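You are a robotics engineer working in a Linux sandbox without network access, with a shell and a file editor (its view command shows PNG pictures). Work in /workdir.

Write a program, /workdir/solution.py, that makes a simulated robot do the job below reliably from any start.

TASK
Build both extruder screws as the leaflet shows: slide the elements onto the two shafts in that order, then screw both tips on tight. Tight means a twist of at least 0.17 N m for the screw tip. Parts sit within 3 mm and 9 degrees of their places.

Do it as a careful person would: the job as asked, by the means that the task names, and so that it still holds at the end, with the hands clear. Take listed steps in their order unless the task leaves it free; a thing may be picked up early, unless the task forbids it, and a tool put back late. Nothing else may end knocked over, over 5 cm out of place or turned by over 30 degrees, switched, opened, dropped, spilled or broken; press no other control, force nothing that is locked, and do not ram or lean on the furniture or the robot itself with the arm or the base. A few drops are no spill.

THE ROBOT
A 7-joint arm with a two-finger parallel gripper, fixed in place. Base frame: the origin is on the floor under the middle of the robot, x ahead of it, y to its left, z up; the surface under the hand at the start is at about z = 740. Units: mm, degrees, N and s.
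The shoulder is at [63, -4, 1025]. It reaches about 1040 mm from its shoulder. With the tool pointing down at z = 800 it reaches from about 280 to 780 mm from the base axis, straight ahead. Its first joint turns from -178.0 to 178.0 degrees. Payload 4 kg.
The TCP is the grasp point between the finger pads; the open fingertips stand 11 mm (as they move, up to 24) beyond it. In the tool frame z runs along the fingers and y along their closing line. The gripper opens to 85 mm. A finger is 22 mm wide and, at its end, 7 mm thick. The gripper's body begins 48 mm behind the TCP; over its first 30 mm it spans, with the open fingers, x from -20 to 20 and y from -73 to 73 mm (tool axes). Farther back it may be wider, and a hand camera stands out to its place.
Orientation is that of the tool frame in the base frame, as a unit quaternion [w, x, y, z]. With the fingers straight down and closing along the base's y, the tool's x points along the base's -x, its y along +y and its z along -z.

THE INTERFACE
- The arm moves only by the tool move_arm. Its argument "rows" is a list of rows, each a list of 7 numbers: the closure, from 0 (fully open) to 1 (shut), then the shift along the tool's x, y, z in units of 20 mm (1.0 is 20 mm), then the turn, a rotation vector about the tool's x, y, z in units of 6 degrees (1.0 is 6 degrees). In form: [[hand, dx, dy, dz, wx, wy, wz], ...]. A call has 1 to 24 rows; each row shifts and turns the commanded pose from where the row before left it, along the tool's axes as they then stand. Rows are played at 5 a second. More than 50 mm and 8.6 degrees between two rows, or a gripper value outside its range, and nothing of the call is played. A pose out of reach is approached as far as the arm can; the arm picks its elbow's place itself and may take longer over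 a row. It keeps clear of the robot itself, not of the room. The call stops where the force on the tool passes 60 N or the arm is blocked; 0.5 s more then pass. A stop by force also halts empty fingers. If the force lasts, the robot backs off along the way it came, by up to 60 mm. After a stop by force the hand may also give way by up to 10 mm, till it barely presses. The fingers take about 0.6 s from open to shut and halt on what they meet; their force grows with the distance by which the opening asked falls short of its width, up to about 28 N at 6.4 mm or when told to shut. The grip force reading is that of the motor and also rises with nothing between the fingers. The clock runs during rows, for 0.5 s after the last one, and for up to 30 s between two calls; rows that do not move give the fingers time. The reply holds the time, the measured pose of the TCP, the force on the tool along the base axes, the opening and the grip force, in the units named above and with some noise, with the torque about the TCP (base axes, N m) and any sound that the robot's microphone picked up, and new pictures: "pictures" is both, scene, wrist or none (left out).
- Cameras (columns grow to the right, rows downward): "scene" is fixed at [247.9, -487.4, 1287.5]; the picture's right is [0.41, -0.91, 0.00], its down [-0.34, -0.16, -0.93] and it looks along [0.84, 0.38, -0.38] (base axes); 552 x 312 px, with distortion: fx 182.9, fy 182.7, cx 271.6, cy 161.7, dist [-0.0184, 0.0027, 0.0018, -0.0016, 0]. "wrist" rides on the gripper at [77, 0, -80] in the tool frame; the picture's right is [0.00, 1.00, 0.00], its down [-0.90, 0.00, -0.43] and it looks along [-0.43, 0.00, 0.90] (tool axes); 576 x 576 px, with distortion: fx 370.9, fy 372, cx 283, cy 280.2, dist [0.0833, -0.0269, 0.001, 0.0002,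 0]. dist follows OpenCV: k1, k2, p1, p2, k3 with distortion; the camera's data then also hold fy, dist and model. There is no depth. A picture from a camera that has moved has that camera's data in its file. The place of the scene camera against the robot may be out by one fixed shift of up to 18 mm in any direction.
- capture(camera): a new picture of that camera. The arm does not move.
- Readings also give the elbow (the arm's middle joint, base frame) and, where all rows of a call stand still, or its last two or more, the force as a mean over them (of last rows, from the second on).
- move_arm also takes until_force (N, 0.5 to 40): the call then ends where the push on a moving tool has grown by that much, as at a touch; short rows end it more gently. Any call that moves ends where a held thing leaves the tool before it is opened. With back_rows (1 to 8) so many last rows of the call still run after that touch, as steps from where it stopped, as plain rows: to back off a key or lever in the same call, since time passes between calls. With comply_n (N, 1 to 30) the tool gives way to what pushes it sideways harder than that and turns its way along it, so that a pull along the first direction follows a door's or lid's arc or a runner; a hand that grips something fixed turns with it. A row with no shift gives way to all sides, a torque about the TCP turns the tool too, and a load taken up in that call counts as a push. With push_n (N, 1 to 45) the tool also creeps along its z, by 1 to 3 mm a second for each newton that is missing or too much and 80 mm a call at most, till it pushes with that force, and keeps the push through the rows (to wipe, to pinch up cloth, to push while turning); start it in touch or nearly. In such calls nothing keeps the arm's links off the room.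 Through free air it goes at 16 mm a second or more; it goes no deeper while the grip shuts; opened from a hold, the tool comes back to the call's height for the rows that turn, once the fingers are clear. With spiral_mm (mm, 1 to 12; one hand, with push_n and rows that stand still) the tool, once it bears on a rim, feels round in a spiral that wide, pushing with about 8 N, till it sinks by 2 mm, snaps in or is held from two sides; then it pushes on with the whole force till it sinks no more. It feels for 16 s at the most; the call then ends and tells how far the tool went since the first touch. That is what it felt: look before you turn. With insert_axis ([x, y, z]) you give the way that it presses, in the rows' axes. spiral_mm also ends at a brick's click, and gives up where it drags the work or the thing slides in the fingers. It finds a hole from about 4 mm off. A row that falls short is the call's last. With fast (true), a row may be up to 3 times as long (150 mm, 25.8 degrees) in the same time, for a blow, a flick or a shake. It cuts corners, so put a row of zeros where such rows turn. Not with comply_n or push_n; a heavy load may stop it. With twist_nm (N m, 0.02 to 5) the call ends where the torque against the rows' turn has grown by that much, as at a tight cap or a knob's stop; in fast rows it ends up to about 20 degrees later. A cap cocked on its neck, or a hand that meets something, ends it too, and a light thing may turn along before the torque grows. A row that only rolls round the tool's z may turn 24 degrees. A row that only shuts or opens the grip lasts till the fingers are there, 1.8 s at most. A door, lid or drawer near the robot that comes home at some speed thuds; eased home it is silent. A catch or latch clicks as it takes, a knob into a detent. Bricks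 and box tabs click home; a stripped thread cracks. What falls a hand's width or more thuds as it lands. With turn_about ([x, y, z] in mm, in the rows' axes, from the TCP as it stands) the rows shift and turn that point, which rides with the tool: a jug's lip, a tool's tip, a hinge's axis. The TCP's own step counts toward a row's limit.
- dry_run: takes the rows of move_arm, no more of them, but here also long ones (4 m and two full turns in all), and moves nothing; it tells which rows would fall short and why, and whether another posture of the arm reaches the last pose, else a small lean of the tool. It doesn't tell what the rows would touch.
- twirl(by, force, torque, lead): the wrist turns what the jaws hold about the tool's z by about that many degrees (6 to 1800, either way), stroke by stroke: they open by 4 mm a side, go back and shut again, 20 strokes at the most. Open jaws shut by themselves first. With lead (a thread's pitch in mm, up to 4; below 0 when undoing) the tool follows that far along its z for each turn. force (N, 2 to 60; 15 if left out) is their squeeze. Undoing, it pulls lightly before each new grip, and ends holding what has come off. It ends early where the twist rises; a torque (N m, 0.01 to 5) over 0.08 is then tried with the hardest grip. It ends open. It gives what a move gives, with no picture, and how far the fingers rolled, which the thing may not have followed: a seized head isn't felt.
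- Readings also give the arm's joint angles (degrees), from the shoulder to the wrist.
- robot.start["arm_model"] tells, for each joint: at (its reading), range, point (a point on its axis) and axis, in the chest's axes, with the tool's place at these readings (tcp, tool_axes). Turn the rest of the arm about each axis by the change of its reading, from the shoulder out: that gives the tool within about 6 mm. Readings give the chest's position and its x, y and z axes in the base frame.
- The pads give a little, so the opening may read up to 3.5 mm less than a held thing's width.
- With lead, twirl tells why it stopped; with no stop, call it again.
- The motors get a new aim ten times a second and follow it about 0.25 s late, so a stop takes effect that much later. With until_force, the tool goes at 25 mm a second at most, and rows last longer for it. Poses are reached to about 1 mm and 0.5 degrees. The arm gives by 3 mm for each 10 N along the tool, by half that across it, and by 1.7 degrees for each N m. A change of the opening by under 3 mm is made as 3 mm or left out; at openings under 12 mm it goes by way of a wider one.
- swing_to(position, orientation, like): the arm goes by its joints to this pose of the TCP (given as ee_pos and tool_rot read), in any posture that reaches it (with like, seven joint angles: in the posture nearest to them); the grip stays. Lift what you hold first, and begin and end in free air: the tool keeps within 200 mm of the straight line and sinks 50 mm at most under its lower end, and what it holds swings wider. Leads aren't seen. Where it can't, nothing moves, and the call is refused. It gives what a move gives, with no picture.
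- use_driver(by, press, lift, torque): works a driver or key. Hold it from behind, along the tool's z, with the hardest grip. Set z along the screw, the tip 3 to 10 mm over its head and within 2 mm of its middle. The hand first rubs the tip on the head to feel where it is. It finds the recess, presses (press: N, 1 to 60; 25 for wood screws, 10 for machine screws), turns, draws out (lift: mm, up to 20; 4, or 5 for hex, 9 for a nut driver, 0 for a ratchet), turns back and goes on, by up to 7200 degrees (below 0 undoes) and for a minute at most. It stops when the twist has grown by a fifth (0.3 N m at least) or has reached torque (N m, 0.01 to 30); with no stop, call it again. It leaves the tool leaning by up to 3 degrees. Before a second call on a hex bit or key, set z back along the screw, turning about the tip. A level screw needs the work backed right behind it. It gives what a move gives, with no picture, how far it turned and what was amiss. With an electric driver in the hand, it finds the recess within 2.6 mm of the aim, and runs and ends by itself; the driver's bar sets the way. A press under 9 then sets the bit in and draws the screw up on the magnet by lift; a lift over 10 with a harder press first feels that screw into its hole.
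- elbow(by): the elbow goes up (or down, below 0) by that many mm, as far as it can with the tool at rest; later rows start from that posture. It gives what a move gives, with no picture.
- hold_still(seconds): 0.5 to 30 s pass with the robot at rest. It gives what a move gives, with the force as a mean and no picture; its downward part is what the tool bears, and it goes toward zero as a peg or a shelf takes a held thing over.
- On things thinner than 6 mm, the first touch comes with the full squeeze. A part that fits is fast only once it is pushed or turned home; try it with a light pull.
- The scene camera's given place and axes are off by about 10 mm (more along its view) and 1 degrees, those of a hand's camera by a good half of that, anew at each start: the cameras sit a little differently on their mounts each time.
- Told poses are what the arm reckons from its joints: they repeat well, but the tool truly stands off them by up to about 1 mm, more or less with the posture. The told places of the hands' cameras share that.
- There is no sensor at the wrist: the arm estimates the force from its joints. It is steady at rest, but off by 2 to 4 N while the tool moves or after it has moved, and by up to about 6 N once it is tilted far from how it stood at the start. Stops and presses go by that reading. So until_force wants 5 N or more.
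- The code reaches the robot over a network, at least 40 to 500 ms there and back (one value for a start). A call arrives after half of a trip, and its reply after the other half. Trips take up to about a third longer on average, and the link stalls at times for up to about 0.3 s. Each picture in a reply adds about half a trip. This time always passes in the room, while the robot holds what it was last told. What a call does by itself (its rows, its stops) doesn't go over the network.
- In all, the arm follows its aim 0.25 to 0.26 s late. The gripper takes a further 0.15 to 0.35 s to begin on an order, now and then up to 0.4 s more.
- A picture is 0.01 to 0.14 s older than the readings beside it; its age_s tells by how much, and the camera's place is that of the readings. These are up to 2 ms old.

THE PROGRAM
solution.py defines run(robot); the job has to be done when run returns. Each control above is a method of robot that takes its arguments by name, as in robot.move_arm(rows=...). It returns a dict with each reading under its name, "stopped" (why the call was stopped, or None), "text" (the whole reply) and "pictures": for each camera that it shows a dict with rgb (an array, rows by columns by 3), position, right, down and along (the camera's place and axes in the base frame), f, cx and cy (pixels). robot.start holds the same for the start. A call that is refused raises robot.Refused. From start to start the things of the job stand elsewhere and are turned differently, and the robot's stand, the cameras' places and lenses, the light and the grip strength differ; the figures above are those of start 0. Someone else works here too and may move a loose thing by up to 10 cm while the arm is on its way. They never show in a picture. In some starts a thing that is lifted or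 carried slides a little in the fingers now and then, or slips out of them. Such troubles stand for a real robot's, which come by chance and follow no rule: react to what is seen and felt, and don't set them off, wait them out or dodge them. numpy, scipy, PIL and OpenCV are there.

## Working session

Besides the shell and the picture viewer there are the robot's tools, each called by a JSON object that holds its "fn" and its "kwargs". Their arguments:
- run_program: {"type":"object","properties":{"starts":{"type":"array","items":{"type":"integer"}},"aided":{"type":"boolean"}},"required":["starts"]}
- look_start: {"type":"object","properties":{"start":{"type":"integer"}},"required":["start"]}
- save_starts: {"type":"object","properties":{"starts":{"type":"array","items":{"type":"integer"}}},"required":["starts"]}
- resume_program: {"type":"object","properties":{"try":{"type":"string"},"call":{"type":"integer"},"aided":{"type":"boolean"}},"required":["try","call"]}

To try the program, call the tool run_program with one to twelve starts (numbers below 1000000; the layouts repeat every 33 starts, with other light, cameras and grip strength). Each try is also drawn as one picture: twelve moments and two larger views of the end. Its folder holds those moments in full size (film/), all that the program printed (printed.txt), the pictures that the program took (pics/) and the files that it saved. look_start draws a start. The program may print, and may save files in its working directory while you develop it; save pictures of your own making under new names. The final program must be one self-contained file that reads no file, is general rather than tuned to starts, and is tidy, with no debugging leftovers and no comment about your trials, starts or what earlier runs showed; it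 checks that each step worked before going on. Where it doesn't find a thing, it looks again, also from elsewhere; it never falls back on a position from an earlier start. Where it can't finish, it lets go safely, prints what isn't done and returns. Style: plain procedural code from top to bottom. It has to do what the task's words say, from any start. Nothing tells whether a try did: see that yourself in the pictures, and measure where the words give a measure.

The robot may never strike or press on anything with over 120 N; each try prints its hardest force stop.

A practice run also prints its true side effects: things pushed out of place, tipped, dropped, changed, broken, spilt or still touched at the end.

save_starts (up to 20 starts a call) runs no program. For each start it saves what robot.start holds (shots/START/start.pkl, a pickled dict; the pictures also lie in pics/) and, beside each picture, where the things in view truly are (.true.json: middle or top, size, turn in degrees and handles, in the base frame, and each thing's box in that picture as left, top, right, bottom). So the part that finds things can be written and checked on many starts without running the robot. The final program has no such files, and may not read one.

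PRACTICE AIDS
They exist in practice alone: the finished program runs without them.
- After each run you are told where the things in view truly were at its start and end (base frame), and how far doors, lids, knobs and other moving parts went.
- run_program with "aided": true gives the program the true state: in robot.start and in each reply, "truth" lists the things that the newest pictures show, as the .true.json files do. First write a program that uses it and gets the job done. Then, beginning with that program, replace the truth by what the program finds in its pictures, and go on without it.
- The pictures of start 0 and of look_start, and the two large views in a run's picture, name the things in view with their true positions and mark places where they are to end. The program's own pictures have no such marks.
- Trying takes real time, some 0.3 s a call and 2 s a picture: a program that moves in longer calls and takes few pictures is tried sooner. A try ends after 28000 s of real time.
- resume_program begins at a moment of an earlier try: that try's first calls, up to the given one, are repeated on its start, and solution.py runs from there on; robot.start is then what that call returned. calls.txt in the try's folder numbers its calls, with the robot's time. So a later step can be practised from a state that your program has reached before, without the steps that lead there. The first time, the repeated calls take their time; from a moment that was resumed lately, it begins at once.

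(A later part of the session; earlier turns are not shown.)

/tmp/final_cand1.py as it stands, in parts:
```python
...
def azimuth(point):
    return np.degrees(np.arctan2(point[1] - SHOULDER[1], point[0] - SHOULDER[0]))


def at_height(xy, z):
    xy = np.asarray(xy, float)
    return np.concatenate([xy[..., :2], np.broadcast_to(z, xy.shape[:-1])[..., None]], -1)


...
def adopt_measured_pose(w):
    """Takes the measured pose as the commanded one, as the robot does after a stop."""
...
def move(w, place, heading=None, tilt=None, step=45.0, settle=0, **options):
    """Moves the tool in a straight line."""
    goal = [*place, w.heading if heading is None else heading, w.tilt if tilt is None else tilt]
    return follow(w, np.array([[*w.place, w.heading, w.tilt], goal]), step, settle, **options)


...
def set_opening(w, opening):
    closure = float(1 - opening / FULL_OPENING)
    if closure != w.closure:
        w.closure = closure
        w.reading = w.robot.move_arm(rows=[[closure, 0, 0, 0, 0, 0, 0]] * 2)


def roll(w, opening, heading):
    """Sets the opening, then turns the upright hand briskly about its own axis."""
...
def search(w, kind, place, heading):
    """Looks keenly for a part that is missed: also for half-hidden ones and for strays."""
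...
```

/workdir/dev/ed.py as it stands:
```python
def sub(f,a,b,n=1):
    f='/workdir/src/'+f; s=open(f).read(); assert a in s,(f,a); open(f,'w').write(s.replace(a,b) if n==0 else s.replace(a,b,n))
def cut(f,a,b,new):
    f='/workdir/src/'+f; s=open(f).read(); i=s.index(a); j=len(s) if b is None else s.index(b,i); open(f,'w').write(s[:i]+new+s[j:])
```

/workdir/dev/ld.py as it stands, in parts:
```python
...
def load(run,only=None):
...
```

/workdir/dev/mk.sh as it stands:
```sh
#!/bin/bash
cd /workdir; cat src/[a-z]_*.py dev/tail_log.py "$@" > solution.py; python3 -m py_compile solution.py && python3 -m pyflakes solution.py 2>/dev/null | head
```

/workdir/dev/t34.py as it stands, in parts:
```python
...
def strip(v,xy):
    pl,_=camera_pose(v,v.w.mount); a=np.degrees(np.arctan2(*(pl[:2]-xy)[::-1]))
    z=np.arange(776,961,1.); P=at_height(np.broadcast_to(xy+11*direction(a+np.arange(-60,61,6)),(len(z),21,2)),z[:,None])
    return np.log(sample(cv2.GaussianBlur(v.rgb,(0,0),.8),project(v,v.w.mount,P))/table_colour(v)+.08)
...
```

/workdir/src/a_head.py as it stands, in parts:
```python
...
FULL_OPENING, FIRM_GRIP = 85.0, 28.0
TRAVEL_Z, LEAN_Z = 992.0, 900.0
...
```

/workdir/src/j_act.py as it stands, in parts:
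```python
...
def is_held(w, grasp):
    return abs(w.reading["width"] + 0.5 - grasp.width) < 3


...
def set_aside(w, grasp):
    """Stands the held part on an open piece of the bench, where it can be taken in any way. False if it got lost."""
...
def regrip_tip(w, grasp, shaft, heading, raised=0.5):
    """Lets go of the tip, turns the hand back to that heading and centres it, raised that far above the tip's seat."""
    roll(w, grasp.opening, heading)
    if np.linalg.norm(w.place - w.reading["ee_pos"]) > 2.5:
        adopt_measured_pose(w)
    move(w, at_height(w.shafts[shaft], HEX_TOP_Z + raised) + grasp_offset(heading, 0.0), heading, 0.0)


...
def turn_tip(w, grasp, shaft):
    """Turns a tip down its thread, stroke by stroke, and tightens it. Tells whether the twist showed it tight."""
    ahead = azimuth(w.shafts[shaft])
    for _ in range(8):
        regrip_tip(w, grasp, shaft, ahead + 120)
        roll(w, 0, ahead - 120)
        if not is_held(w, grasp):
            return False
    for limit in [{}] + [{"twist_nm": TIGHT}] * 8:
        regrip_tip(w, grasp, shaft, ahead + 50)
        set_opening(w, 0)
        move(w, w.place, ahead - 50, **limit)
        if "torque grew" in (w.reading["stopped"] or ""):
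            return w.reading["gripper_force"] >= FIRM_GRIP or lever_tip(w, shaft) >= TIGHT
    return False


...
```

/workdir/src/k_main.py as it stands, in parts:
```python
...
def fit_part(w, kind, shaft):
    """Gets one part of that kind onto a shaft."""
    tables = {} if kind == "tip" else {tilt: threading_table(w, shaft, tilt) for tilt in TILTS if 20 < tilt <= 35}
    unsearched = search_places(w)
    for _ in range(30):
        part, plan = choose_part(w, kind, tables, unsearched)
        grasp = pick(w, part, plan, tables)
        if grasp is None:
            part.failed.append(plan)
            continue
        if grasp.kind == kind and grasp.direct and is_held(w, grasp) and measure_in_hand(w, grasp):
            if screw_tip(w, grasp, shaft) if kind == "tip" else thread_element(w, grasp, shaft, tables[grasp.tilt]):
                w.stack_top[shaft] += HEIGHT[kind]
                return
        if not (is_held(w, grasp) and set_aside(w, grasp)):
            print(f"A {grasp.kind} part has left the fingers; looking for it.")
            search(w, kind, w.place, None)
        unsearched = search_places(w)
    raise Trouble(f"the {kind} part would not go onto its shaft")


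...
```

```bash
cd /workdir && cut -c1-260 runs/064_start323/trace.txt | sed -n 28,50p
```

```text
28  stroke<_run_code t766.0 r77.3 [539.9, 44.7, 950.5] h-61 t-0 F[-5.0, -4.9, 0.2] Tz0.06 w23.6 g19.5 j[42, 38, 62, 89, -35, 74, -35]   
29  roll<back t771.1 r82.5 [541.4, 45.8, 948.7] h116 t0 F[1.2, 1.0, 0.1] Tz0.11 w59.6 g0.0 j[-32, 48, -71, 86, 45, 79, 73]   
30  back<stroke t771.9 r83.0 [541.4, 46.6, 948.4] h116 t0 F[1.5, 1.1, -0.4] Tz0.1 w59.6 g0.1 j[-31, 48, -71, 86, 45, 79, 73]   
31  stroke<_run_code t774.6 r86.2 [539.8, 44.7, 950.4] h-60 t0 F[-4.7, -5.6, 0.9] Tz-0.07 w23.6 g19.7 j[44, 41, 68, 89, -39, 76, -31]   
32  roll<back t780.2 r92.4 [541.1, 47.5, 949.0] h116 t0 F[0.8, -0.9, 1.4] Tz0.05 w36.9 g0.0 j[-31, 48, -71, 86, 45, 79, 73]   
33  back<stroke t781.0 r93.1 [541.1, 47.5, 949.1] h116 t0 F[0.7, -0.9, 1.5] Tz0.06 w36.9 g0.0 j[-31, 48, -71, 86, 45, 79, 73]   
34  stroke<_run_code t784.4 r98.1 [540.4, 49.1, 950.4] h-104 t-0 F[-3.9, -0.9, 0.8] Tz0.12 w23.6 g19.8 j[47, 48, 80, 89, -48, 83, -68]   
35  roll<back t788.5 r101.2 [541.9, 47.6, 948.6] h115 t0 F[0.6, -0.4, 0.7] Tz0.01 w36.9 g0.1 j[-33, 59, -89, 86, 59, 91, 63]   
36  back<stroke t789.3 r101.7 [540.8, 44.4, 948.8] h115 t0 F[0.4, 0.3, 0.6] Tz-0.02 w36.9 g0.1 j[-34, 59, -89, 86, 59, 91, 63]   
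37  stroke<_run_code t792.7 r107.4 [539.4, 44.8, 950.1] h-105 t-0 F[-5.6, -0.8, 0.6] Tz0.12 w23.6 g19.8 j[47, 48, 80, 90, -48, 83, -69]   
38  roll<back t797.8 r112.2 [541.6, 43.1, 949.8] h116 t0 F[1.4, 0.3, -0.6] Tz-0.12 w36.9 g0.1 j[-34, 54, -81, 86, 53, 85, 68]   
39  back<stroke t798.5 r112.6 [541.0, 43.8, 949.0] h115 t0 F[1.1, 0.2, 0.4] Tz-0.12 w36.9 g0.0 j[-34, 53, -81, 86, 53, 85, 68]   
40  stroke<_run_code t801.8 r117.5 [539.8, 45.5, 950.6] h-105 t-0 F[-5.9, -0.4, 0.3] Tz-0.01 w23.6 g20.1 j[48, 54, 89, 89, -54, 89, -64]   
41  roll<back t806.6 r121.5 [541.8, 43.2, 949.0] h116 t0 F[0.0, -0.7, 0.4] Tz-0.01 w36.9 g0.1 j[-32, 48, -72, 86, 46, 80, 73]   
42  back<stroke t807.4 r121.9 [541.2, 44.3, 948.7] h116 t0 F[-0.6, -1.2, 1.0] Tz0.0 w36.9 g0.0 j[-32, 48, -72, 86, 46, 80, 73]   
43  stroke<_run_code t810.9 r126.7 [539.6, 44.2, 949.8] h-104 t-0 F[-4.4, -2.0, 1.2] Tz-0.06 w23.6 g19.4 j[45, 44, 74, 89, -43, 79, -72]   
44  roll<back t815.8 r131.0 [542.0, 43.3, 949.0] h116 t0 F[1.0, 0.9, 1.0] Tz-0.02 w36.9 g0.1 j[-32, 49, -74, 86, 47, 80, 72]   
45  back<stroke t816.7 r131.4 [541.8, 43.9, 950.1] h115 t0 F[0.9, -0.5, -0.1] Tz-0.05 w36.9 g0.0 j[-32, 49, -74, 86, 47, 81, 72]   
46  stroke<_run_code t820.0 r136.4 [540.0, 46.1, 951.3] h-105 t-0 F[-4.2, -1.0, -0.2] Tz0.13 w23.6 g19.3 j[48, 55, 90, 89, -55, 91, -63]   
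47  roll<back t824.9 r141.1 [542.8, 44.4, 949.9] h116 t0 F[0.7, -1.9, 0.8] Tz0.1 w36.9 g0.0 j[-32, 48, -71, 86, 45, 79, 74]   
48  back<stroke t825.6 r141.8 [542.0, 43.6, 949.5] h116 t0 F[-0.1, -1.2, 1.8] Tz-0.02 w36.9 g0.0 j[-32, 48, -71, 86, 45, 79, 74]   
49  stroke<_run_code t828.7 r146.8 [539.7, 43.0, 950.6] h-88 t0 F[-7.1, -2.5, 2.9] Tz0.15 w23.6 g20.1 j[48, 54, 88, 89, -54, 89, -48] {'fast': True}  
50  roll<back t833.8 r150.4 [542.4, 42.9, 949.6] h115 t0 F[-0.1, -0.6, 1.4] Tz-0.02 w37.2 g0.1 j[-33, 52, -78, 86, 51, 82, 69]   
```

```bash
cd /workdir && cat > dev/e_tw7.py <<'EOF'
def _run(robot):
    w = SimpleNamespace(robot=robot, reading=robot.start, closure=1.0)
    adopt_measured_pose(w); w.reading=robot.hold_still(seconds=.5)
    tip=lambda: min([t for t in robot.truth if t['name']=='screw tip'],key=lambda t:np.linalg.norm(np.array(t['centre'])-w.place))
    top=lambda: min([t for t in robot.truth if t['name']=='conveying element'],key=lambda t:np.linalg.norm(np.array(t['centre'])-w.place))
    xy=np.array(tip()['centre'][:2]); az=azimuth(xy); P=at_height(xy,950.5)
    def back(op,h): roll(w,op,az+h); move(w,P,az+h,0.,settle=2)
    def stroke(op,h,seq,**kw):
        back(op,h); y0=tip()['yaw']
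        w.reading=robot.move_arm(rows=[[c,0,0,0,0,0,deg/6] for c,deg in seq],**kw); w.closure=seq[-1][0]; adopt_measured_pose(w)
        return '%d>%d%s'%(y0,tip()['yaw'],'!' if w.reading['stopped'] else '')
    o=lambda mm:1-mm/85
    print('start',tip()['yaw'])
    for name,op,h,seq,kw in (
        ('first-row short',37,40,[(1,20)]*4,{}),
        ('first-row long',37,110,[(1,22)]*10,{}),
        ('still+fast short',37,40,[(1,0)]*4+[(1,25)]*3,{'fast':True}),
        ('pulse short',37,50,[(o(30),10),(1,10),(1,10),(1,10),(o(30),10),(o(30),10),(1,10),(1,10),(1,10),(1,10)],{}),
        ('fast first-row short',37,50,[(1,25)]*4,{'fast':True}),
        ('pulse long',37,110,[(c,22) for c in [1,1,1,o(30),o(30),1,1,1,1,1]],{}),
        ('fast long',37,110,[(1,25.5)]*8,{'fast':True})):
        t0=w.reading['time']; r=[stroke(op,h,seq,**kw) for i in range(3)]; print(name,r,'top',top()['yaw'],'%.0f s'%(w.reading['time']-t0))
EOF
dev/mk.sh dev/e_tw7.py
```

```text
(no output)
```

{"fn": "resume_program", "kwargs": {"try": "061_start323", "call": 354, "aided": true}}

```text
start 323: the program ran to its end; ended at 854 s after 64 calls; force stops 0; side effects: ext tip1 is still touched; picture: runs/065_start323/film.png
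truly, at the start (base frame, mm): conveying element middle [690.0, 357.0, 753.0], turned 22.0 degrees; kneading block middle [357.0, 101.0, 750.0], turned 94.0 degrees; reverse element middle [522.0, 263.0, 747.0], turned -122.0 degrees; conveying element middle [434.0, 39.0, 753.0], turned 79.0 degrees; mixing element middle [343.0, 7.0, 748.0], turned -108.0 degrees; kneading block middle [608.0, 137.0, 750.0], turned -52.0 degrees; conveying element middle [443.0, 118.0, 753.0], turned 171.0 degrees; conveying element middle [638.0, -104.0, 753.0], turned -123.0 degrees; kneading block middle [555.0, -148.0, 750.0], turned -86.0 degrees; reverse element middle [386.0, -236.0, 747.0], turned 179.0 degrees; conveying element middle [699.0, 68.0, 753.0], turned 160.0 degrees; mixing element middle [664.0, -187.0, 748.0], turned 23.0 degrees; kneading block middle [667.0, 8.0, 750.0], turned -80.0 degrees; conveying element middle [594.0, -232.0, 753.0], turned -158.0 degrees; screw tip middle [714.0, 259.0, 754.0], turned 166.0 degrees; screw tip middle [444.0, -21.0, 754.0], turned -14.0 degrees
truly, at the end (base frame, mm): conveying element middle [540.0, -45.0, 849.0], turned 89.0 degrees; kneading block middle [540.0, -45.0, 888.0], turned 90.0 degrees; reverse element middle [540.0, 45.0, 829.0], turned 88.0 degrees; conveying element middle [540.0, -45.0, 911.0], turned 90.0 degrees; mixing element middle [540.0, -45.0, 870.0], turned -149.0 degrees; kneading block middle [540.0, 45.0, 888.0], turned -95.0 degrees; conveying element middle [540.0, 45.0, 911.0], turned -96.0 degrees; conveying element middle [540.0, 45.0, 849.0], turned -93.0 degrees; kneading block middle [540.0, -45.0, 812.0], turned -90.0 degrees; reverse element middle [540.0, -45.0,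 829.0], turned -90.0 degrees; conveying element middle [540.0, -45.0, 789.0], turned -90.0 degrees; mixing element middle [540.0, 45.0, 870.0], turned 25.0 degrees; kneading block middle [540.0, 45.0, 812.0], turned -92.0 degrees; conveying element middle [540.0, 45.0, 789.0], turned 89.0 degrees; screw tip middle [714.0, 259.0, 754.0], turned 166.0 degrees; screw tip middle [540.0, 45.0, 938.0], turned 115.0 degrees
start 138.0
first-row short ['138>138', '138>138', '138>137'] top -94.0 14 s
first-row long ['137>136', '136>127', '127>127'] top -95.0 27 s
still+fast short ['127>127', '127>127', '127>127'] top -95.0 20 s
pulse short ['127>126', '126>126', '126>126'] top -96.0 19 s
fast first-row short ['126>126', '126>126', '126>126'] top -96.0 18 s
pulse long ['126>125', '125>124', '124>123'] top -96.0 26 s
fast long ['123>115', '115>115', '115>115'] top -96.0 29 s
```

```bash
cd /workdir && cat > dev/e_tw7.py <<'EOF'
def _run(robot):
    w = SimpleNamespace(robot=robot, reading=robot.start, closure=1.0)
    adopt_measured_pose(w); w.reading=robot.hold_still(seconds=.5)
    tip=lambda: min([t for t in robot.truth if t['name']=='screw tip'],key=lambda t:np.linalg.norm(np.array(t['centre'])-w.place))
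    top=lambda: min([t for t in robot.truth if t['name']=='conveying element'],key=lambda t:np.linalg.norm(np.array(t['centre'])-w.place))
    xy=np.array(tip()['centre'][:2]); az=azimuth(xy); P=at_height(xy,950.5)
    print(tip())
    def back(op,h): roll(w,op,az+h); move(w,P,az+h,0.,settle=2)
    def stroke(op,h,seq,**kw):
        back(op,h); y0=tip()['yaw']; t0=w.reading['time']; j0=w.reading['joint angles'][2]
        w.reading=r=robot.move_arm(rows=[[c,0,0,0,0,0,deg/6] for c,deg in seq],**kw); w.closure=seq[-1][0]; adopt_measured_pose(w)
        print('   %d>%d'%(y0,tip()['yaw']),'%.1fs'%(r['time']-t0),'j3 %d>%d'%(j0,r['joint angles'][2]),np.round(w.place-P,1),r['width'],r['gripper_force'],(r['stopped'] or '')[:50],[l for l in r['text'].split('\n') if 'ound' in l])
    for name,op,h,seq,kw,n in (
        ('first-row 110 3 rows',37,110,[(1,22)]*3,{},4),
        ('first-row 110 6 rows',37,110,[(1,22)]*6,{},4),
        ('still, long',37,110,[(1,0)]*2+[(1,22)]*10,{},4),
        ('first-row long, twist .3',37,110,[(1,22)]*10,{'twist_nm':.3},6),
        ('first-row long',37,110,[(1,22)]*10,{},6)):
        print(name)
        for i in range(n): stroke(op,h,seq,**kw)
EOF
dev/mk.sh dev/e_tw7.py
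```

```text
(no output)
```

{"fn": "resume_program", "kwargs": {"try": "061_start323", "call": 354, "aided": true}}

```text
start 323: the program ran to its end; ended at 899 s after 73 calls; force stops 0; side effects: ext tip1 is still touched; picture: runs/066_start323/film.png
truly, at the start (base frame, mm): conveying element middle [690.0, 357.0, 753.0], turned 22.0 degrees; kneading block middle [357.0, 101.0, 750.0], turned 94.0 degrees; reverse element middle [522.0, 263.0, 747.0], turned -122.0 degrees; conveying element middle [434.0, 39.0, 753.0], turned 79.0 degrees; mixing element middle [343.0, 7.0, 748.0], turned -108.0 degrees; kneading block middle [608.0, 137.0, 750.0], turned -52.0 degrees; conveying element middle [443.0, 118.0, 753.0], turned 171.0 degrees; conveying element middle [638.0, -104.0, 753.0], turned -123.0 degrees; kneading block middle [555.0, -148.0, 750.0], turned -86.0 degrees; reverse element middle [386.0, -236.0, 747.0], turned 179.0 degrees; conveying element middle [699.0, 68.0, 753.0], turned 160.0 degrees; mixing element middle [664.0, -187.0, 748.0], turned 23.0 degrees; kneading block middle [667.0, 8.0, 750.0], turned -80.0 degrees; conveying element middle [594.0, -232.0, 753.0], turned -158.0 degrees; screw tip middle [714.0, 259.0, 754.0], turned 166.0 degrees; screw tip middle [444.0, -21.0, 754.0], turned -14.0 degrees
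truly, at the end (base frame, mm): conveying element middle [540.0, -45.0, 849.0], turned 89.0 degrees; kneading block middle [540.0, -45.0, 888.0], turned 90.0 degrees; reverse element middle [540.0, 45.0, 829.0], turned 88.0 degrees; conveying element middle [540.0, -45.0, 911.0], turned 90.0 degrees; mixing element middle [540.0, -45.0, 870.0], turned -149.0 degrees; kneading block middle [540.0, 45.0, 888.0], turned -95.0 degrees; conveying element middle [540.0, 45.0, 911.0], turned -96.0 degrees; conveying element middle [540.0, 45.0, 849.0], turned -93.0 degrees; kneading block middle [540.0, -45.0, 812.0], turned -90.0 degrees; reverse element middle [540.0, -45.0, 829.0], turned -90.0 degrees; conveying element middle [540.0, -45.0, 789.0], turned -90.0 degrees; mixing element middle [540.0, 45.0, 870.0], turned 25.0 degrees; kneading block middle [540.0, 45.0, 812.0], turned -92.0 degrees; conveying element middle [540.0, 45.0, 789.0], turned 89.0 degrees; screw tip middle [714.0, 259.0, 754.0], turned 166.0 degrees; screw tip middle [540.0, 45.0, 938.0], turned 101.0 degrees
{'name': 'screw tip', 'centre': [540.0, 45.0, 938.0], 'size': [24.0, 24.0, 28.0], 'yaw': 138.0, 'tilt': 0, 'foot_top_z': [924.0, 952.0]}
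first-row 110 3 rows
   138>138 2.1s j3 -99>-55 [ 0.2  0.5 -1.6] 24.0 19.8  []
   138>137 2.1s j3 -81>-31 [-0.4  0.  -0.1] 24.0 20.0  []
   137>137 1.4s j3 -81>-31 [0.  0.3 0. ] 24.0 19.7  []
   137>136 2.1s j3 -81>-32 [-0.1  0.4  0.1] 24.0 20.2  []
first-row 110 6 rows
   136>135 2.3s j3 -58>47 [0.3 0.2 1.9] 24.0 19.3  []
   135>135 2.3s j3 -58>47 [-0.2  0.1  0.1] 24.0 19.5  []
   135>135 2.2s j3 -58>47 [ 0.2 -0.2  0. ] 24.0 19.8  []
   135>134 2.2s j3 -56>49 [ 0.3 -0.1 -0.1] 24.0 19.7  []
still, long
   134>134 4.4s j3 -56>81 [-0.6 -0.5  0.2] 24.0 19.9  []
   134>133 4.1s j3 -87>81 [0.1 1.6 1.1] 24.0 19.5  []
   133>121 4.3s j3 -87>82 [-0.4 -1.1 -0.1] 23.6 19.9  []
   121>120 4.3s j3 -79>90 [-0.2  0.9  0. ] 23.6 20.0  []
first-row long, twist .3
   120>119 4.6s j3 -70>80 [-1.  -1.5 -0.2] 23.6 19.3  []
   119>114 4.8s j3 -88>80 [ 0.1  1.  -0.6] 23.6 19.9  []
   114>114 4.9s j3 -88>80 [-0.1 -0.7  0.2] 23.6 19.9  []
   114>114 3.8s j3 -80>89 [0.  0.5 0.8] 23.6 19.8  []
   114>113 1.2s j3 -72>-53 [-0.1 -0.2 -3.3] 23.6 19.3 stopped in row 3: the torque grew by the amount as []
   113>113 4.6s j3 -59>81 [-0.1 -0.3  0.3] 23.6 20.0  []
first-row long
   113>113 3.3s j3 -87>82 [0.1 1.2 1.3] 23.6 20.0  []
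   113>113 3.3s j3 -79>90 [-0.4 -0.4 -0.1] 23.6 19.5  []
   113>113 3.6s j3 -70>77 [-0.3 -0.3 -1. ] 23.6 19.7  []
   113>113 3.3s j3 -89>79 [0.  0.6 0.7] 23.6 20.0  []
   113>113 3.2s j3 -81>88 [-0.5 -0.1  0.6] 23.6 19.7  []
   113>101 3.3s j3 -81>88 [-0.2 -0.1 -0.1] 24.0 19.9  []
```

```bash
cd /workdir && rm -rf src && cp -r /tmp/src_bak5 src && cat > dev/e1.py <<'EOF'
from ed import *
sub('a_head.py','FULL_OPENING = 85.0\n','FULL_OPENING, FIRM_GRIP = 85.0, 32.0\n')
sub('j_act.py','''    """Turns a tip down its thread, stroke by stroke, and tightens it. Tells whether the twist showed it tight."""
    ahead = azimuth(w.shafts[shaft])
    for _ in range(8):
        regrip_tip(w, grasp, shaft, ahead + 120)
        roll(w, 0, ahead - 120)
''','''    """Turns a tip down its thread, stroke by stroke, and tightens it. Tells whether the twist showed it tight.

    The pads slip on a seated tip, so that a stroke adds only a little; a weak grip is given more strokes.
    """
    ahead, strokes = azimuth(w.shafts[shaft]), 0
    while strokes < 8 + 1.5 * max(FIRM_GRIP - w.reading["gripper_force"], 0):
        strokes += 1
        regrip_tip(w, grasp, shaft, ahead + 120)
        roll(w, 0, ahead - 120)
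''')
sub('k_main.py','''        if not (is_held(w, grasp) and set_aside(w, grasp)):
''','''        if not (is_held(w, grasp) and set_aside(w, grasp)):
            print(f"A {grasp.kind} part has left the fingers; looking for it.")
''')
EOF
cd dev && python3 e1.py && cd .. && sed -i "/spy_on('lever_tip'/d" dev/tail_log.py && dev/mk.sh; grep -l "Stopped" runs/0[3-6]*/printed.txt | while read f; do echo $f $(grep Stopped $f); done; cat dev/e_drop.py; ls runs | cut -c1-3 | uniq -c | tr '\n' ' '
```

```text
runs/032_start11/printed.txt Stopped: a conveying element hangs on shaft 1.
runs/032_start12/printed.txt Stopped: a conveying element hangs on shaft 1.
runs/032_start13/printed.txt Stopped: a conveying element hangs on shaft 1.
runs/032_start16/printed.txt Stopped: no kneading part was found within reach.
runs/033_start12/printed.txt Stopped: the conveying part would not go onto its shaft.
runs/033_start19/printed.txt Stopped: the mixing part would not go onto its shaft.
runs/034_start24/printed.txt Stopped: no tip part was found within reach.
runs/035_start31/printed.txt Stopped: no conveying part was found within reach.
runs/035_start5/printed.txt Stopped: no reverse part was found within reach.
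runs/035_start7/printed.txt Stopped: no kneading part was found within reach.
runs/035_start8/printed.txt Stopped: no kneading part was found within reach.
runs/035_start9/printed.txt Stopped: no tip part was found within reach.
runs/036_start12/printed.txt Stopped: no mixing part was found within reach.
runs/036_start7/printed.txt Stopped: no conveying part was found within reach.
runs/043_start324/printed.txt Stopped: no reverse part was found within reach.
runs/043_start327/printed.txt Stopped: no tip part was found within reach.
runs/043_start329/printed.txt Stopped: no mixing part was found within reach.
runs/043_start331/printed.txt Stopped: no kneading part was found within reach.
runs/044_start336/printed.txt Stopped: no conveying part was found within reach.
runs/044_start338/printed.txt Stopped: no reverse part was found within reach.
runs/045_start345/printed.txt Stopped: no reverse part was found within reach.
runs/045_start347/printed.txt Stopped: no reverse part was found within reach.
runs/045_start348/printed.txt Stopped: no tip part was found within reach.
runs/047_start355/printed.txt Stopped: no tip part was found within reach.
runs/061_start130/printed.txt Stopped: no mixing part was found within reach.

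_survey=survey
def survey(w,first_view):
    _survey(w,first_view); rng=np.random.default_rng(int(abs(first_view.rgb.mean())*100))
    kinds=list(rng.permutation(['conveying','kneading','tip','reverse','mixing']))
    tables={tilt: threading_table(w, 0, tilt) for tilt in TILTS if 20 < tilt <= 35}
    for kind,where in zip(kinds,['leaflet','plate','side','part','side']):
        c=[(p,choose_grasp(w,p,tables)) for p in w.parts if p.kind==kind]
        part,g=min([x for x in c if x[1]],key=lambda x:x[1].cost)
        g=pick(w,part,g,tables)
        if not g or not is_held(w,g): continue
        z=TRAVEL_Z
        if where=='leaflet': xy=from_frame(w.leaflet,[rng.uniform(-6,14),rng.uniform(-190,190)])
        elif where=='plate': xy=from_frame(w.stand,[rng.choice([-1,1])*rng.uniform(22,34),rng.choice([-1,0,0,1])*rng.uniform(75,82)+rng.uniform(-8,8)])
        elif where=='side': xy=from_frame(w.stand,[rng.choice([-1,1])*rng.uniform(47,56),rng.uniform(-90,90)])
        else: xy=w.parts[rng.integers(len(w.parts))].xy+direction(rng.uniform(0,360))*rng.uniform(12,22)
        q=new_part(kind,xy); best=None
        for zz in (790,820,860,900,965):
            O=[]
            for t in (35.,43.):
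                H=all_round(xy); pl,ax,cost=pose_costs(xy,zz,H,t,0.)
                room=clearance(w,pl[:,None]+np.vstack([finger_points(45),body_points()])@ax.transpose(0,2,1),shaft_columns(w))
                O+=[(c+rng.uniform(0,2),h,t) for c,h,r in zip(cost,H,room) if r>8 and c<3]
            if O: best=min(O); break
        if best is None: best,zz=(0,azimuth(xy),35.),965
        _,g.heading,g.tilt=best; g.back=0.
        hover(w,g,xy)
        if zz<900: descend(w,tcp_for_foot(g,xy,zz,g.heading),g.tilt)
        set_opening(w,45); w.robot.hold_still(seconds=1.5)
        v=look_from_above(w,xy); update_map(w,v)
        TR.write('   # DROPPED %s %s %s %s\n'%(kind,where,xy.round(),[(t['centre'],t['tilt']) for t in v.truth if KIND.get(t['name'])==kind and np.linalg.norm(t['centre'][:2]-xy)<110]))
    TR.write('   # HARNESS END\n')
      1 003       1 004       1 005       1 006       1 007       1 008       1 009       1 010       1 011       1 012       1 013       3 014       3 015       2 016       8 017       1 018       1 019       1 020       1 021       4 022       1 023       1 024       1 025      12 026       4 027       1 028       1 029       1 030       1 031       6 032       6 033      12 034      10 035      10 036      12 037       1 038       1 039       1 040      12 041      12 042      12 043      12 044      12 045       8 046       4 047       2 048      12 049       1 050       1 051       1 052       1 053       1 054       1 055       1 056       1 057       1 058       1 059       1 060       6 061       1 062       1 063       1 064       1 065       1 066 
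```

```bash
cd /workdir && ls runs/043_start324 | head -20; for r in 037 041 042 043 044 045 046 047 048 049; do n=0; d=0; s=0; for f in runs/${r}_*/; do n=$((n+1)); grep -q DROPPED $f/trace.txt 2>/dev/null && d=$((d+1)); k=$(grep -c "left the tool" $f/trace.txt 2>/dev/null); s=$((s+${k:-0})); done; echo $r n=$n harness=$d slips=$s; done; cat dev/sum.py | head -40
```

```text
calls.txt
film
film.png
log.pkl
pics
printed.txt
solution.py
trace.txt
037 n=12 harness=0 slips=0
041 n=12 harness=0 slips=8
042 n=12 harness=0 slips=11
043 n=12 harness=12 slips=7
044 n=12 harness=12 slips=5
045 n=12 harness=12 slips=5
046 n=8 harness=0 slips=1
047 n=4 harness=0 slips=3
048 n=2 harness=0 slips=0
049 n=12 harness=0 slips=0
import sys,re,glob,numpy as np
def wrap(a,p): return (a+p/2)%p-p/2
for r in sum([sorted(glob.glob(a)) for a in sys.argv[1:]],[]):
    T=open(r+'/trace.txt').read(); L=T.split('\n')
    c=lambda s:sum(bool(re.search(s,l)) for l in L)
    J=np.array([eval(re.search(r' j(\[.*?\])',l).group(1)) for l in L if ' j[' in l])
    F=np.array([eval(re.search(r' F(\[.*?\])',l).group(1)) for l in L if ' j[' in l])
    bad=[]
    for i,l in enumerate(L):
        m=re.search(r"# measure (\w+) .* z([\d.]+) -> \[(.*?)\] yaw(\S+) c(\S+) s(\S+)  TRUE \[\('(\w+)', \[(.*?)\], (\S+), (\d+)\)",l)
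        if m and m[1]!='tip' and float(m[2])>800:
            e=wrap(float(m[4])-float(m[9]),60 if m[1]=='mixing' else 180)
            if abs(e)>6 or m[1]!=m[7] or int(m[10])>5: bad.append((i,m[1][0],round(e),m[5],m[10]))
    print(r[5:],'pickNone',c('# pick None'),'indirect',c('# pick h.*direct0'),'aside',c('lower<set_aside'),'search',c('VIEW.*<search'),'thud',c('thud'),'spiral',c('spiral_mm'),
      'pickstop',c(r'\d+  pick<.*stopped'),'slideF',c('slide_down False'),'twists',c(r'\d+  slide_down<'),'offs',c(r'lower<find_shaft_end')-14,'unreach',c('out of reach|blocked'),'top',re.findall(r'# feel_top (\S+)',T),'tw',c('twist_nm'),'j6min',J[:,5].min(),'Fmax',np.abs(F).max(),'grip',np.median([float(x) for x in re.findall(r'rise<pick.* g([\d.]+)',T)]),bad or '')
```

```bash
cd /workdir && cat > dev/lost.py <<'EOF'
import pickle,sys,numpy as np,re
KIND={'conveying element':'conveying','kneading block':'kneading','reverse element':'reverse','mixing element':'mixing','screw tip':'tip'}
for r in sys.argv[1:]:
    L=pickle.load(open(r+'/log.pkl','rb')); kind=re.search(r'no (\w+) part',open(r+'/printed.txt').read())[1]
    st=L[-1]['stand']; seen={}
    for d in L[-25:]:
        for t in d['truth'] or []:
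            if KIND.get(t['name'])==kind and np.min(np.abs(np.abs(t['centre'][1]-st[1])-45))+abs(t['centre'][0]-st[0])>4: seen[tuple(t['centre'])]=t['tilt']
    T=open(r+'/trace.txt').read()
    print(r,kind,'stand',st.round(),'leaflet',np.round(L[-1]['leaflet']),[(k,v) for k,v in seen.items()][-3:],[l.strip()[:110] for l in T.split('\n') if 'DROPPED '+kind in l])
EOF
python3 dev/lost.py runs/043_start{324,327,329,331} runs/044_start{336,338} runs/045_start{345,347,348} runs/047_start355 runs/061_start130; grep -n "left the tool" runs/047_start355/trace.txt | cut -c1-150
```

```text
runs/043_start324 reverse stand [540. -49.   0.] leaflet [755. -53.   2.] [((465.0, -50.0, 747.0), 0)] ['# DROPPED reverse side [487. -61.] [([465.0, -50.0, 747.0], 0)]']
runs/043_start327 tip stand [590.  51.   0.] leaflet [794.  59.   0.] [((524.0, 64.0, 752.0), 89)] ['# DROPPED tip part [494. -31.] [([524.0, 60.0, 752.0], 90)]']
runs/043_start329 mixing stand [640.  50.  -0.] leaflet [854. -15.   1.] [] ['# DROPPED mixing side [688. 113.] []']
runs/043_start331 kneading stand [642.   1.   0.] leaflet [833. -51.   0.] [((580.0, 62.0, 750.0), 0)] ['# DROPPED kneading side [592.  -8.] [([542.0, -8.0, 750.0], 180), ([580.0, 51.0, 750.0], 0)]']
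runs/044_start336 conveying stand [639. -50.   0.] leaflet [859. -50.   0.] [((880.0, -274.0, 754.0), 90)] ['# DROPPED conveying side [688. -94.] []']
runs/044_start338 reverse stand [590.   1.   0.] leaflet [818.  25.   0.] [((523.0, -17.0, 747.0), 180)] ['# DROPPED reverse side [540. -21.] [([523.0, -17.0, 747.0], 180), ([540.0, -115.0, 747.0], 0)]']
runs/045_start345 reverse stand [690.   0.   0.] leaflet [890. -26.  -3.] [((866.0, -160.0, 747.0), 0)] ['# DROPPED reverse part [ 871. -111.] [([861.0, -140.0, 747.0], 0)]']
runs/045_start347 reverse stand [541.  51.   0.] leaflet [733.  14.   3.] [((549.0, 420.0, 747.0), 0), ((830.0, 497.0, 755.0), 90)] ['# DROPPED reverse side [596.   1.] []']
runs/045_start348 tip stand [640. -51.   0.] leaflet [849.  -5.  -5.] [] ['# DROPPED tip side [693. -92.] []']
runs/047_start355 tip stand [589.  -1.   0.] leaflet [805.  67.   0.] [] []
runs/061_start130 mixing stand [589.  50.   0.] leaflet [793. -42.   1.] [((601.0, 61.0, 764.0), 180)] []
658:418  travel<hover t823.7 r599.2 [587.6, -46.9, 993.1] h73 t0 F[0.5, -0.3, -1.9] Tz-0.02 w0.0 g28.6 j[-17, 34, -22, 71, 12, 76, 69]  stopped in row
```

```bash
cd /workdir && grep -h "left the tool" runs/0{2[5-9],3*,4*,61}_*/trace.txt | sed -E 's/^[0-9]+ +([a-z_<]+) t[0-9.]+ r[0-9.]+ (\[[^]]*\]).* g([0-9.]+) .*stopped in row ([0-9]+): the held.*/\1 \2 g\3 row\4/' | awk '{print}' | cut -c1-70 | sort | awk '{printf "%s | ", $0; if (NR%2==0) print ""}' | head -70; ls dev
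```

```text
descend<come_near [467.4, 354.5, 847.6] g17.7 row6 | descend<come_near [477.7, 111.5, 884.5] g28.8 row5 | 
descend<set_aside [568.9, -238.0, 887.3] g34.9 row7 | lower<set_aside [479.2, 364.7, 799.8] g19.0 row4 | 
rise<pick [243.5, -690.5, 980.6] g24.0 row5 | rise<pick [383.8, 69.2, 947.3] g19.1 row5 | 
rise<pick [388.7, 233.6, 958.4] g23.3 row5 | rise<pick [396.8, 10.4, 991.7] g35.4 row5 | 
rise<pick [412.1, 205.2, 958.3] g13.2 row7 | rise<pick [413.8, 5.8, 980.9] g22.5 row5 | 
rise<pick [423.6, -250.6, 912.7] g23.4 row4 | rise<pick [430.3, 101.1, 946.2] g28.9 row5 | 
rise<pick [439.1, -56.0, 895.3] g19.2 row4 | rise<pick [442.4, -250.6, 911.8] g31.5 row4 | 
rise<pick [452.7, 296.5, 958.3] g23.2 row5 | rise<pick [455.4, 44.1, 958.6] g20.2 row5 | 
rise<pick [462.0, 402.4, 947.1] g32.0 row5 | rise<pick [469.4, 92.5, 991.9] g22.7 row5 | 
rise<pick [473.9, -357.7, 989.9] g21.3 row5 | rise<pick [477.6, 127.8, 992.5] g29.3 row5 | 
rise<pick [478.9, 238.7, 946.6] g19.9 row5 | rise<pick [479.1, 5.0, 989.6] g25.7 row5 | 
rise<pick [484.1, -218.4, 924.4] g20.1 row4 | rise<pick [485.5, -303.9, 936.5] g19.3 row4 | 
rise<pick [490.8, 226.7, 944.9] g32.0 row5 | rise<pick [500.4, 0.7, 991.8] g28.7 row5 | 
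rise<pick [505.1, 211.6, 946.9] g31.5 row5 | rise<pick [507.7, -224.3, 992.8] g0.0 row5 | 
rise<pick [514.4, -98.5, 908.2] g30.2 row4 | rise<pick [515.3, -265.7, 969.4] g14.7 row5 | 
rise<pick [520.1, -66.1, 958.8] g32.6 row5 | rise<pick [520.7, -338.6, 992.3] g18.7 row5 | 
rise<pick [538.1, -37.8, 924.0] g20.1 row4 | rise<pick [549.1, -109.1, 957.9] g18.0 row5 | 
rise<pick [550.4, -153.2, 992.2] g26.3 row5 | rise<pick [550.8, 174.0, 924.6] g34.9 row4 | 
rise<pick [556.8, -107.3, 935.7] g12.2 row4 | rise<pick [574.7, -331.9, 907.3] g22.5 row4 | 
rise<pick [582.8, -363.1, 991.2] g18.6 row5 | rise<pick [595.3, 211.0, 991.7] g19.7 row5 | 
rise<pick [599.4, 145.8, 936.3] g23.7 row4 | rise<pick [601.0, -164.5, 936.1] g20.5 row4 | 
rise<pick [608.4, -174.4, 924.3] g15.8 row4 | rise<pick [609.9, -167.9, 936.0] g16.0 row4 | 
rise<pick [611.0, -165.5, 981.0] g22.0 row5 | rise<pick [612.8, -186.1, 898.3] g23.0 row4 | 
rise<pick [615.1, -31.8, 993.0] g21.7 row5 | rise<pick [616.2, 156.3, 914.1] g29.1 row4 | 
rise<pick [636.2, -175.7, 992.5] g29.5 row5 | rise<pick [639.2, 122.8, 929.1] g18.3 row5 | 
rise<pick [640.9, -81.6, 936.4] g18.0 row4 | rise<pick [644.4, -284.7, 989.6] g29.0 row5 | 
rise<pick [644.8, -284.2, 936.4] g20.5 row4 | rise<pick [650.6, -153.9, 924.0] g16.0 row4 | 
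rise<pick [651.8, -153.9, 897.3] g23.1 row4 | rise<pick [654.2, 417.5, 935.6] g17.8 row4 | 
rise<pick [659.5, 313.1, 993.0] g20.1 row5 | rise<pick [659.8, -180.3, 935.3] g26.4 row4 | 
rise<pick [664.8, -200.2, 936.9] g14.6 row4 | rise<pick [675.5, 11.9, 958.1] g16.3 row5 | 
rise<pick [677.1, -161.8, 946.3] g31.0 row5 | rise<pick [678.2, -295.0, 924.0] g21.1 row4 | 
rise<pick [679.3, -312.6, 935.4] g23.5 row4 | rise<pick [684.4, -224.7, 923.9] g28.8 row4 | 
rise<pick [685.8, 293.2, 925.4] g19.8 row4 | rise<pick [688.9, -71.5, 969.7] g25.2 row5 | 
rise<pick [702.5, 252.9, 936.0] g31.9 row4 | rise<pick [707.0, 113.2, 924.8] g22.5 row4 | 
rise<pick [707.3, -264.8, 993.6] g30.1 row5 | rise<pick [707.8, -322.3, 947.1] g28.9 row5 | 
rise<pick [712.3, -298.1, 992.6] g22.2 row5 | rise<pick [714.2, -129.0, 915.4] g19.4 row5 | 
rise<pick [717.1, 276.5, 935.4] g31.6 row4 | rise<pick [719.4, 247.7, 924.6] g33.4 row4 | 
rise<pick [720.6, 268.5, 958.1] g33.9 row5 | rise<pick [726.5, 159.2, 935.4] g32.5 row4 | 
rise<pick [733.5, 101.0, 972.0] g30.7 row5 | rise<pick [739.8, -29.5, 992.7] g29.2 row5 | 
rise<pick [748.9, -112.3, 924.4] g21.9 row4 | rise<pick [751.4, -161.7, 936.7] g34.4 row4 | 
rise<pick [791.3, -165.8, 958.5] g25.9 row5 | rise<pick [905.7, 91.3, 915.2] g0.3 row3 | 
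rise<screw_tip [590.0, 206.4, 993.8] g22.8 row1 | rise<travel [640.2, -95.5, 994.8] g19.6 row1 | 
travel<go_over_shaft [378.5, -340.9, 991.6] g27.0 row3 | travel<go_over_shaft [498.7, 150.7, 991.0] g18.5 row4 | 
travel<hover [480.7, 119.4, 991.2] g28.1 row4 | travel<hover [509.3, 365.5, 991.6] g16.9 row18 | 
travel<hover [587.6, -46.9, 993.1] g28.6 row1 | travel<look_from_above [598.5, -30.9, 1013.3] g22.3 row1 | 
travel<look_from_above [603.6, 272.3, 992.8] g22.3 row1 | cal2.pkl
cases.pkl
dark.pkl
dark2.npy
diffs.pkl
ds.py
e1.py
e_drop.py
e_lay.py
e_lay2.py
e_res.py
e_spiral.py
e_survey.py
e_survey2.py
e_tip.py
e_tip2.py
e_tip3.py
e_tip4.py
e_tw1.py
e_tw2.py
e_tw3.py
e_tw4.py
e_tw5.py
e_tw6.py
e_tw7.py
ed.py
false.pkl
flip.pkl
geo.py
ld.py
lev.py
lib0.py
lib1.py
lost.py
lying.pkl
mk.sh
mkcases.py
mont.py
o.png
polar.pkl
post.py
pp.sh
stands.pkl
strips.pkl
sum.py
sv.pkl
t1.py
t10.py
t11.py
t12.py
t13.py
t14.py
t15.py
t16.py
t17.py
t18.py
t19.py
t2.py
t20.py
t21.py
t22.py
t23.py
t24.py
t25.py
t26.py
t27.py
t28.py
t29.py
t3.py
t30.py
t31.py
t32.py
t33.py
t34.py
t35.py
t35b.py
t36.py
t37.py
t38.py
t39.py
t4.py
t40.py
t41.py
t42.py
t43.py
t44.py
t45.py
t46.py
t47.py
t48.py
t49.py
t5.py
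t50.py
t51.py
t52.py
t53.py
t54.py
t55.py
t56.py
t57.py
t58.py
t59.py
t6.py
t60.py
t61.py
t62.py
t63.py
t7.py
t8.py
t9.py
tail_log.py
tail_truth.py
times.py
tr.sh
tt.sh
```

```bash
cd /workdir && cat > dev/e_slip.py <<'EOF'

_rise=rise; _rng=np.random.default_rng(); _dropped=[]
def rise(w):
    f=sys._getframe(1)
    if f.f_code.co_name=='pick' and w.closure==1 and w.reading['width']>8 and 'measured' in f.f_locals and len(_dropped)<16 and _rng.random()<0.55:
        g=f.f_locals['grasp']; _dropped.append(1)
        up=w.axes.T@np.array([0,0,1.]); h=_rng.uniform(100,170); n=5
        step=up*45/20; k=int(h//45)
        rows=[[1,*step.tolist(),0,0,0]]*k+[[1-(g.width+8)/85,*step.tolist(),0,0,0]]*(min(5,int((TRAVEL_Z-w.place[2])//45))-k)
        w.reading=w.robot.move_arm(rows=rows); adopt_measured_pose(w); w.closure=.5; set_opening(w,0)
        TR.write('   # DROPPED %s %s\n'%(g.kind,w.place.round()))
        return
    _rise(w)
EOF
dev/mk.sh dev/e_slip.py
```

```text
(no output)
```

{"fn": "run_program", "kwargs": {"starts": [412,413,414,415,416,417,418,419,420,421,422,423], "aided": true}}

```text
start 412: the program ran to its end; ended at 1327 s after 594 calls; force stops 0; side effects: ext feed03 on the floor; ext feed00 was dropped, not set down; ext knead11 was dropped, not set down; ext feed06 was dropped, not set down; ext feed03 was dropped, not set down; ext knead05 was dropped, not set down; picture: runs/067_start412/film.png
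truly, at the start (base frame, mm): conveying element middle [751.0, 23.0, 753.0], turned -173.0 degrees; kneading block middle [736.0, -146.0, 750.0], turned -140.0 degrees; reverse element middle [715.0, 199.0, 747.0], turned 21.0 degrees; conveying element middle [414.0, 229.0, 753.0], turned 130.0 degrees; mixing element middle [474.0, 32.0, 748.0], turned 83.0 degrees; kneading block middle [460.0, 93.0, 750.0], turned 100.0 degrees; conveying element middle [603.0, 215.0, 753.0], turned -173.0 degrees; conveying element middle [644.0, -292.0, 753.0], turned -71.0 degrees; kneading block middle [623.0, -363.0, 750.0], turned -38.0 degrees; reverse element middle [549.0, 5.0, 747.0], turned -86.0 degrees; conveying element middle [796.0, -160.0, 753.0], turned 43.0 degrees; mixing element middle [750.0, -311.0, 748.0], turned -137.0 degrees; kneading block middle [742.0, -35.0, 750.0], turned -119.0 degrees; conveying element middle [666.0, -218.0, 753.0], turned 12.0 degrees; screw tip middle [717.0, 294.0, 754.0], turned 174.0 degrees; screw tip middle [442.0, -195.0, 754.0], turned 12.0 degrees
truly, at the end (base frame, mm): conveying element middle [640.0, -45.0, 849.0], turned -90.0 degrees; kneading block middle [640.0, -45.0, 812.0], turned -90.0 degrees; reverse element middle [640.0, 45.0, 829.0], turned -90.0 degrees; conveying element middle [421.0, 132.0, 15.0], turned 101.0 degrees; mixing element middle [640.0, -45.0, 870.0], turned 29.0 degrees; kneading block middle [640.0, -44.0, 888.0], turned -90.0 degrees; conveying element middle [640.0, -45.0, 789.0], turned -90.0 degrees; conveying element middle [640.0, 45.0, 789.0], turned -91.0 degrees; kneading block middle [640.0, 45.0, 888.0], turned 90.0 degrees; reverse element middle [640.0, -45.0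, 829.0], turned -89.0 degrees; conveying element middle [640.0, 45.0, 849.0], turned -90.0 degrees; mixing element middle [640.0, 45.0, 870.0], turned 150.0 degrees; kneading block middle [640.0, 45.0, 812.0], turned -90.0 degrees; conveying element middle [640.0, 45.0, 911.0], turned 90.0 degrees; screw tip middle [713.0, 298.0, 754.0], turned 175.0 degrees; screw tip middle [442.0, -195.0, 754.0], turned 12.0 degrees
A conveying part has left the fingers; looking for it.
A conveying part has left the fingers; looking for it.
A conveying part has left the fingers; looking for it.
A conveying part has left the fingers; looking for it.
A kneading part has left the fingers; looking for it.
A kneading part has left the fingers; looking for it.
A kneading part has left the fingers; looking for it.
A conveying part has left the fingers; looking for it.
A conveying part has left the fingers; looking for it.
A conveying part has left the fingers; looking for it.
A conveying part has left the fingers; looking for it.
A mixing part has left the fingers; looking for it.
A kneading part has left the fingers; looking for it.
A kneading part has left the fingers; looking for it.
A kneading part has left the fingers; looking for it.
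Stopped: no conveying part was found within reach.
Not done: conveying on shaft 2; tip on shaft 1; tip on shaft 2

start 413: the program ran to its end; ended at 1097 s after 590 calls; force stops 0; side effects: none; picture: runs/067_start413/film.png
truly, at the start (base frame, mm): conveying element middle [459.0, 408.0, 753.0], turned 54.0 degrees; kneading block middle [450.0, 115.0, 750.0], turned 112.0 degrees; reverse element middle [544.0, 420.0, 747.0], turned -165.0 degrees; conveying element middle [589.0, 314.0, 753.0], turned -105.0 degrees; mixing element middle [668.0, -18.0, 748.0], turned -138.0 degrees; kneading block middle [687.0, 69.0, 750.0], turned -15.0 degrees; conveying element middle [422.0, 272.0, 753.0], turned -87.0 degrees; conveying element middle [612.0, 193.0, 753.0], turned 96.0 degrees; kneading block middle [590.0, -154.0, 750.0], turned 135.0 degrees; reverse element middle [515.0, -100.0, 747.0], turned -124.0 degrees; conveying element middle [616.0, 99.0, 753.0], turned 166.0 degrees; mixing element middle [426.0, -59.0, 748.0], turned 164.0 degrees; kneading block middle [350.0, 40.0, 750.0], turned 51.0 degrees; conveying element middle [535.0, -320.0, 753.0], turned 141.0 degrees; screw tip middle [644.0, 261.0, 754.0], turned -92.0 degrees; screw tip middle [371.0, -169.0, 754.0], turned 118.0 degrees
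truly, at the end (base frame, mm): conveying element middle [540.0, 95.0, 849.0], turned -89.0 degrees; kneading block middle [540.0, 5.0, 812.0], turned 90.0 degrees; reverse element middle [540.0, 95.0, 829.0], turned 90.0 degrees; mixing element middle [540.0, 95.0, 870.0], turned -90.0 degrees; kneading block middle [540.0, 95.0, 888.0], turned 89.0 degrees; conveying element middle [540.0, 95.0, 789.0], turned -89.0 degrees; conveying element middle [540.0, 5.0, 849.0], turned 91.0 degrees; kneading block middle [540.0, 95.0, 812.0], turned 90.0 degrees; reverse element middle [540.0, 5.0, 829.0], turned 90.0 degrees; conveying element middle [540.0, 95.0, 911.0], turned 91.0 degrees; mixing element middle [540.0, 5.0, 870.0], turned 150.0 degrees; kneading block middle [540.0, 5.0, 888.0], turned -90.0 degrees; conveying element middle [540.0, 5.0, 789.0], turned -90.0 degrees; screw tip middle [644.0, 261.0, 754.0], turned -92.0 degrees; screw tip middle [371.0, -169.0, 754.0], turned 118.0 degrees; leaflet middle [831.0, 16.0, 873.0], turned -87.0 degrees
A conveying part has left the fingers; looking for it.
A conveying part has left the fingers; looking for it.
A conveying part has left the fingers; looking for it.
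A conveying part has left the fingers; looking for it.
A kneading part has left the fingers; looking for it.
A reverse part has left the fingers; looking for it.
A reverse part has left the fingers; looking for it.
A reverse part has left the fingers; looking for it.
A reverse part has left the fingers; looking for it.
A reverse part has left the fingers; looking for it.
A reverse part has left the fingers; looking for it.
A reverse part has left the fingers; looking for it.
A reverse part has left the fingers; looking for it.
A reverse part has left the fingers; looking for it.
A reverse part has left the fingers; looking for it.
A reverse part has left the fingers; looking for it.
Stopped: no conveying part was found within reach.
Not done: conveying on shaft 2; tip on shaft 1; tip on shaft 2

start 414: the program ran to its end; ended at 1582 s after 752 calls; force stops 0; side effects: ext knead01 was dropped, not set down; ext knead15 was dropped, not set down; ext feed06 was dropped, not set down; ext feed10 was dropped, not set down; ext feed13 was dropped, not set down; ext feed16 was dropped, not set down; picture: runs/067_start414/film.png
truly, at the start (base frame, mm): conveying element middle [767.0, 214.0, 753.0], turned 127.0 degrees; kneading block middle [493.0, -109.0, 750.0], turned 17.0 degrees; reverse element middle [741.0, -106.0, 747.0], turned 134.0 degrees; conveying element middle [639.0, 106.0, 753.0], turned 90.0 degrees; mixing element middle [476.0, 48.0, 748.0], turned -99.0 degrees; kneading block middle [498.0, -20.0, 750.0], turned -153.0 degrees; conveying element middle [688.0, 171.0, 753.0], turned 135.0 degrees; conveying element middle [680.0, -191.0, 753.0], turned -36.0 degrees; kneading block middle [602.0, -432.0, 750.0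], turned 140.0 degrees; reverse element middle [547.0, -249.0, 747.0], turned -41.0 degrees; conveying element middle [762.0, 21.0, 753.0], turned 64.0 degrees; mixing element middle [702.0, -316.0, 748.0], turned 108.0 degrees; kneading block middle [547.0, -156.0, 750.0], turned 24.0 degrees; conveying element middle [494.0, -365.0, 753.0], turned 1.0 degrees; screw tip middle [514.0, 254.0, 754.0], turned -70.0 degrees; screw tip middle [445.0, -217.0, 754.0], turned 134.0 degrees
truly, at the end (base frame, mm): conveying element middle [640.0, -5.0, 849.0], turned 87.0 degrees; kneading block middle [640.0, -95.0, 888.0], turned 86.0 degrees; reverse element middle [640.0, -95.0, 829.0], turned 88.0 degrees; conveying element middle [640.0, -95.0, 849.0], turned -93.0 degrees; mixing element middle [640.0, -95.0, 870.0], turned -153.0 degrees; kneading block middle [640.0, -5.0, 812.0], turned 89.0 degrees; conveying element middle [640.0, -95.0, 789.0], turned 89.0 degrees; conveying element middle [640.0, -5.0, 911.0], turned 86.0 degrees; kneading block middle [640.0, -5.0, 888.0], turned 87.0 degrees; reverse element middle [640.0, -5.0, 829.0], turned -91.0 degrees; conveying element middle [640.0, -95.0, 911.0], turned -94.0 degrees; mixing element middle [640.0, -5.0, 870.0], turned 27.0 degrees; kneading block middle [640.0, -95.0, 812.0], turned 89.0 degrees; conveying element middle [640.0, -5.0, 789.0], turned -91.0 degrees; screw tip middle [640.0, -95.0, 938.0], turned -37.0 degrees; screw tip middle [640.0, -5.0, 938.0], turned -126.0 degrees
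A conveying part has left the fingers; looking for it.
A conveying part has left the fingers; looking for it.
A conveying part has left the fingers; looking for it.
A conveying part has left the fingers; looking for it.
A conveying part has left the fingers; looking for it.
A conveying part has left the fingers; looking for it.
A conveying part has left the fingers; looking for it.
A kneading part has left the fingers; looking for it.
A kneading part has left the fingers; looking for it.
A kneading part has left the fingers; looking for it.
A reverse part has left the fingers; looking for it.
A reverse part has left the fingers; looking for it.
A reverse part has left the fingers; looking for it.
A reverse part has left the fingers; looking for it.
A reverse part has left the fingers; looking for it.
A reverse part has left the fingers; looking for it.
Both screws are built and their tips are tight.

start 415: the program ran to its end; ended at 1175 s after 625 calls; force stops 0; side effects: ext feed10 was dropped, not set down; ext feed16 was dropped, not set down; ext knead15 was dropped, not set down; ext feed00 was dropped, not set down; ext knead05 was dropped, not set down; ext feed03 was dropped, not set down; picture: runs/067_start415/film.png
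truly, at the start (base frame, mm): conveying element middle [653.0, 214.0, 753.0], turned 105.0 degrees; kneading block middle [628.0, 103.0, 750.0], turned 170.0 degrees; reverse element middle [461.0, -6.0, 747.0], turned -74.0 degrees; conveying element middle [557.0, 169.0, 753.0], turned 5.0 degrees; mixing element middle [384.0, 117.0, 748.0], turned 91.0 degrees; kneading block middle [536.0, 240.0, 750.0], turned 141.0 degrees; conveying element middle [636.0, 163.0, 753.0], turned 94.0 degrees; conveying element middle [697.0, -204.0, 753.0], turned -77.0 degrees; kneading block middle [445.0, -256.0, 750.0], turned 155.0 degrees; reverse element middle [496.0, -143.0, 747.0], turned -50.0 degrees; conveying element middle [378.0, -25.0, 753.0], turned 101.0 degrees; mixing element middle [528.0, -245.0, 748.0], turned -73.0 degrees; kneading block middle [697.0, -28.0, 750.0], turned 51.0 degrees; conveying element middle [639.0, -18.0, 753.0], turned 65.0 degrees; screw tip middle [660.0, 327.0, 754.0], turned 170.0 degrees; screw tip middle [571.0, -343.0, 754.0], turned -60.0 degrees
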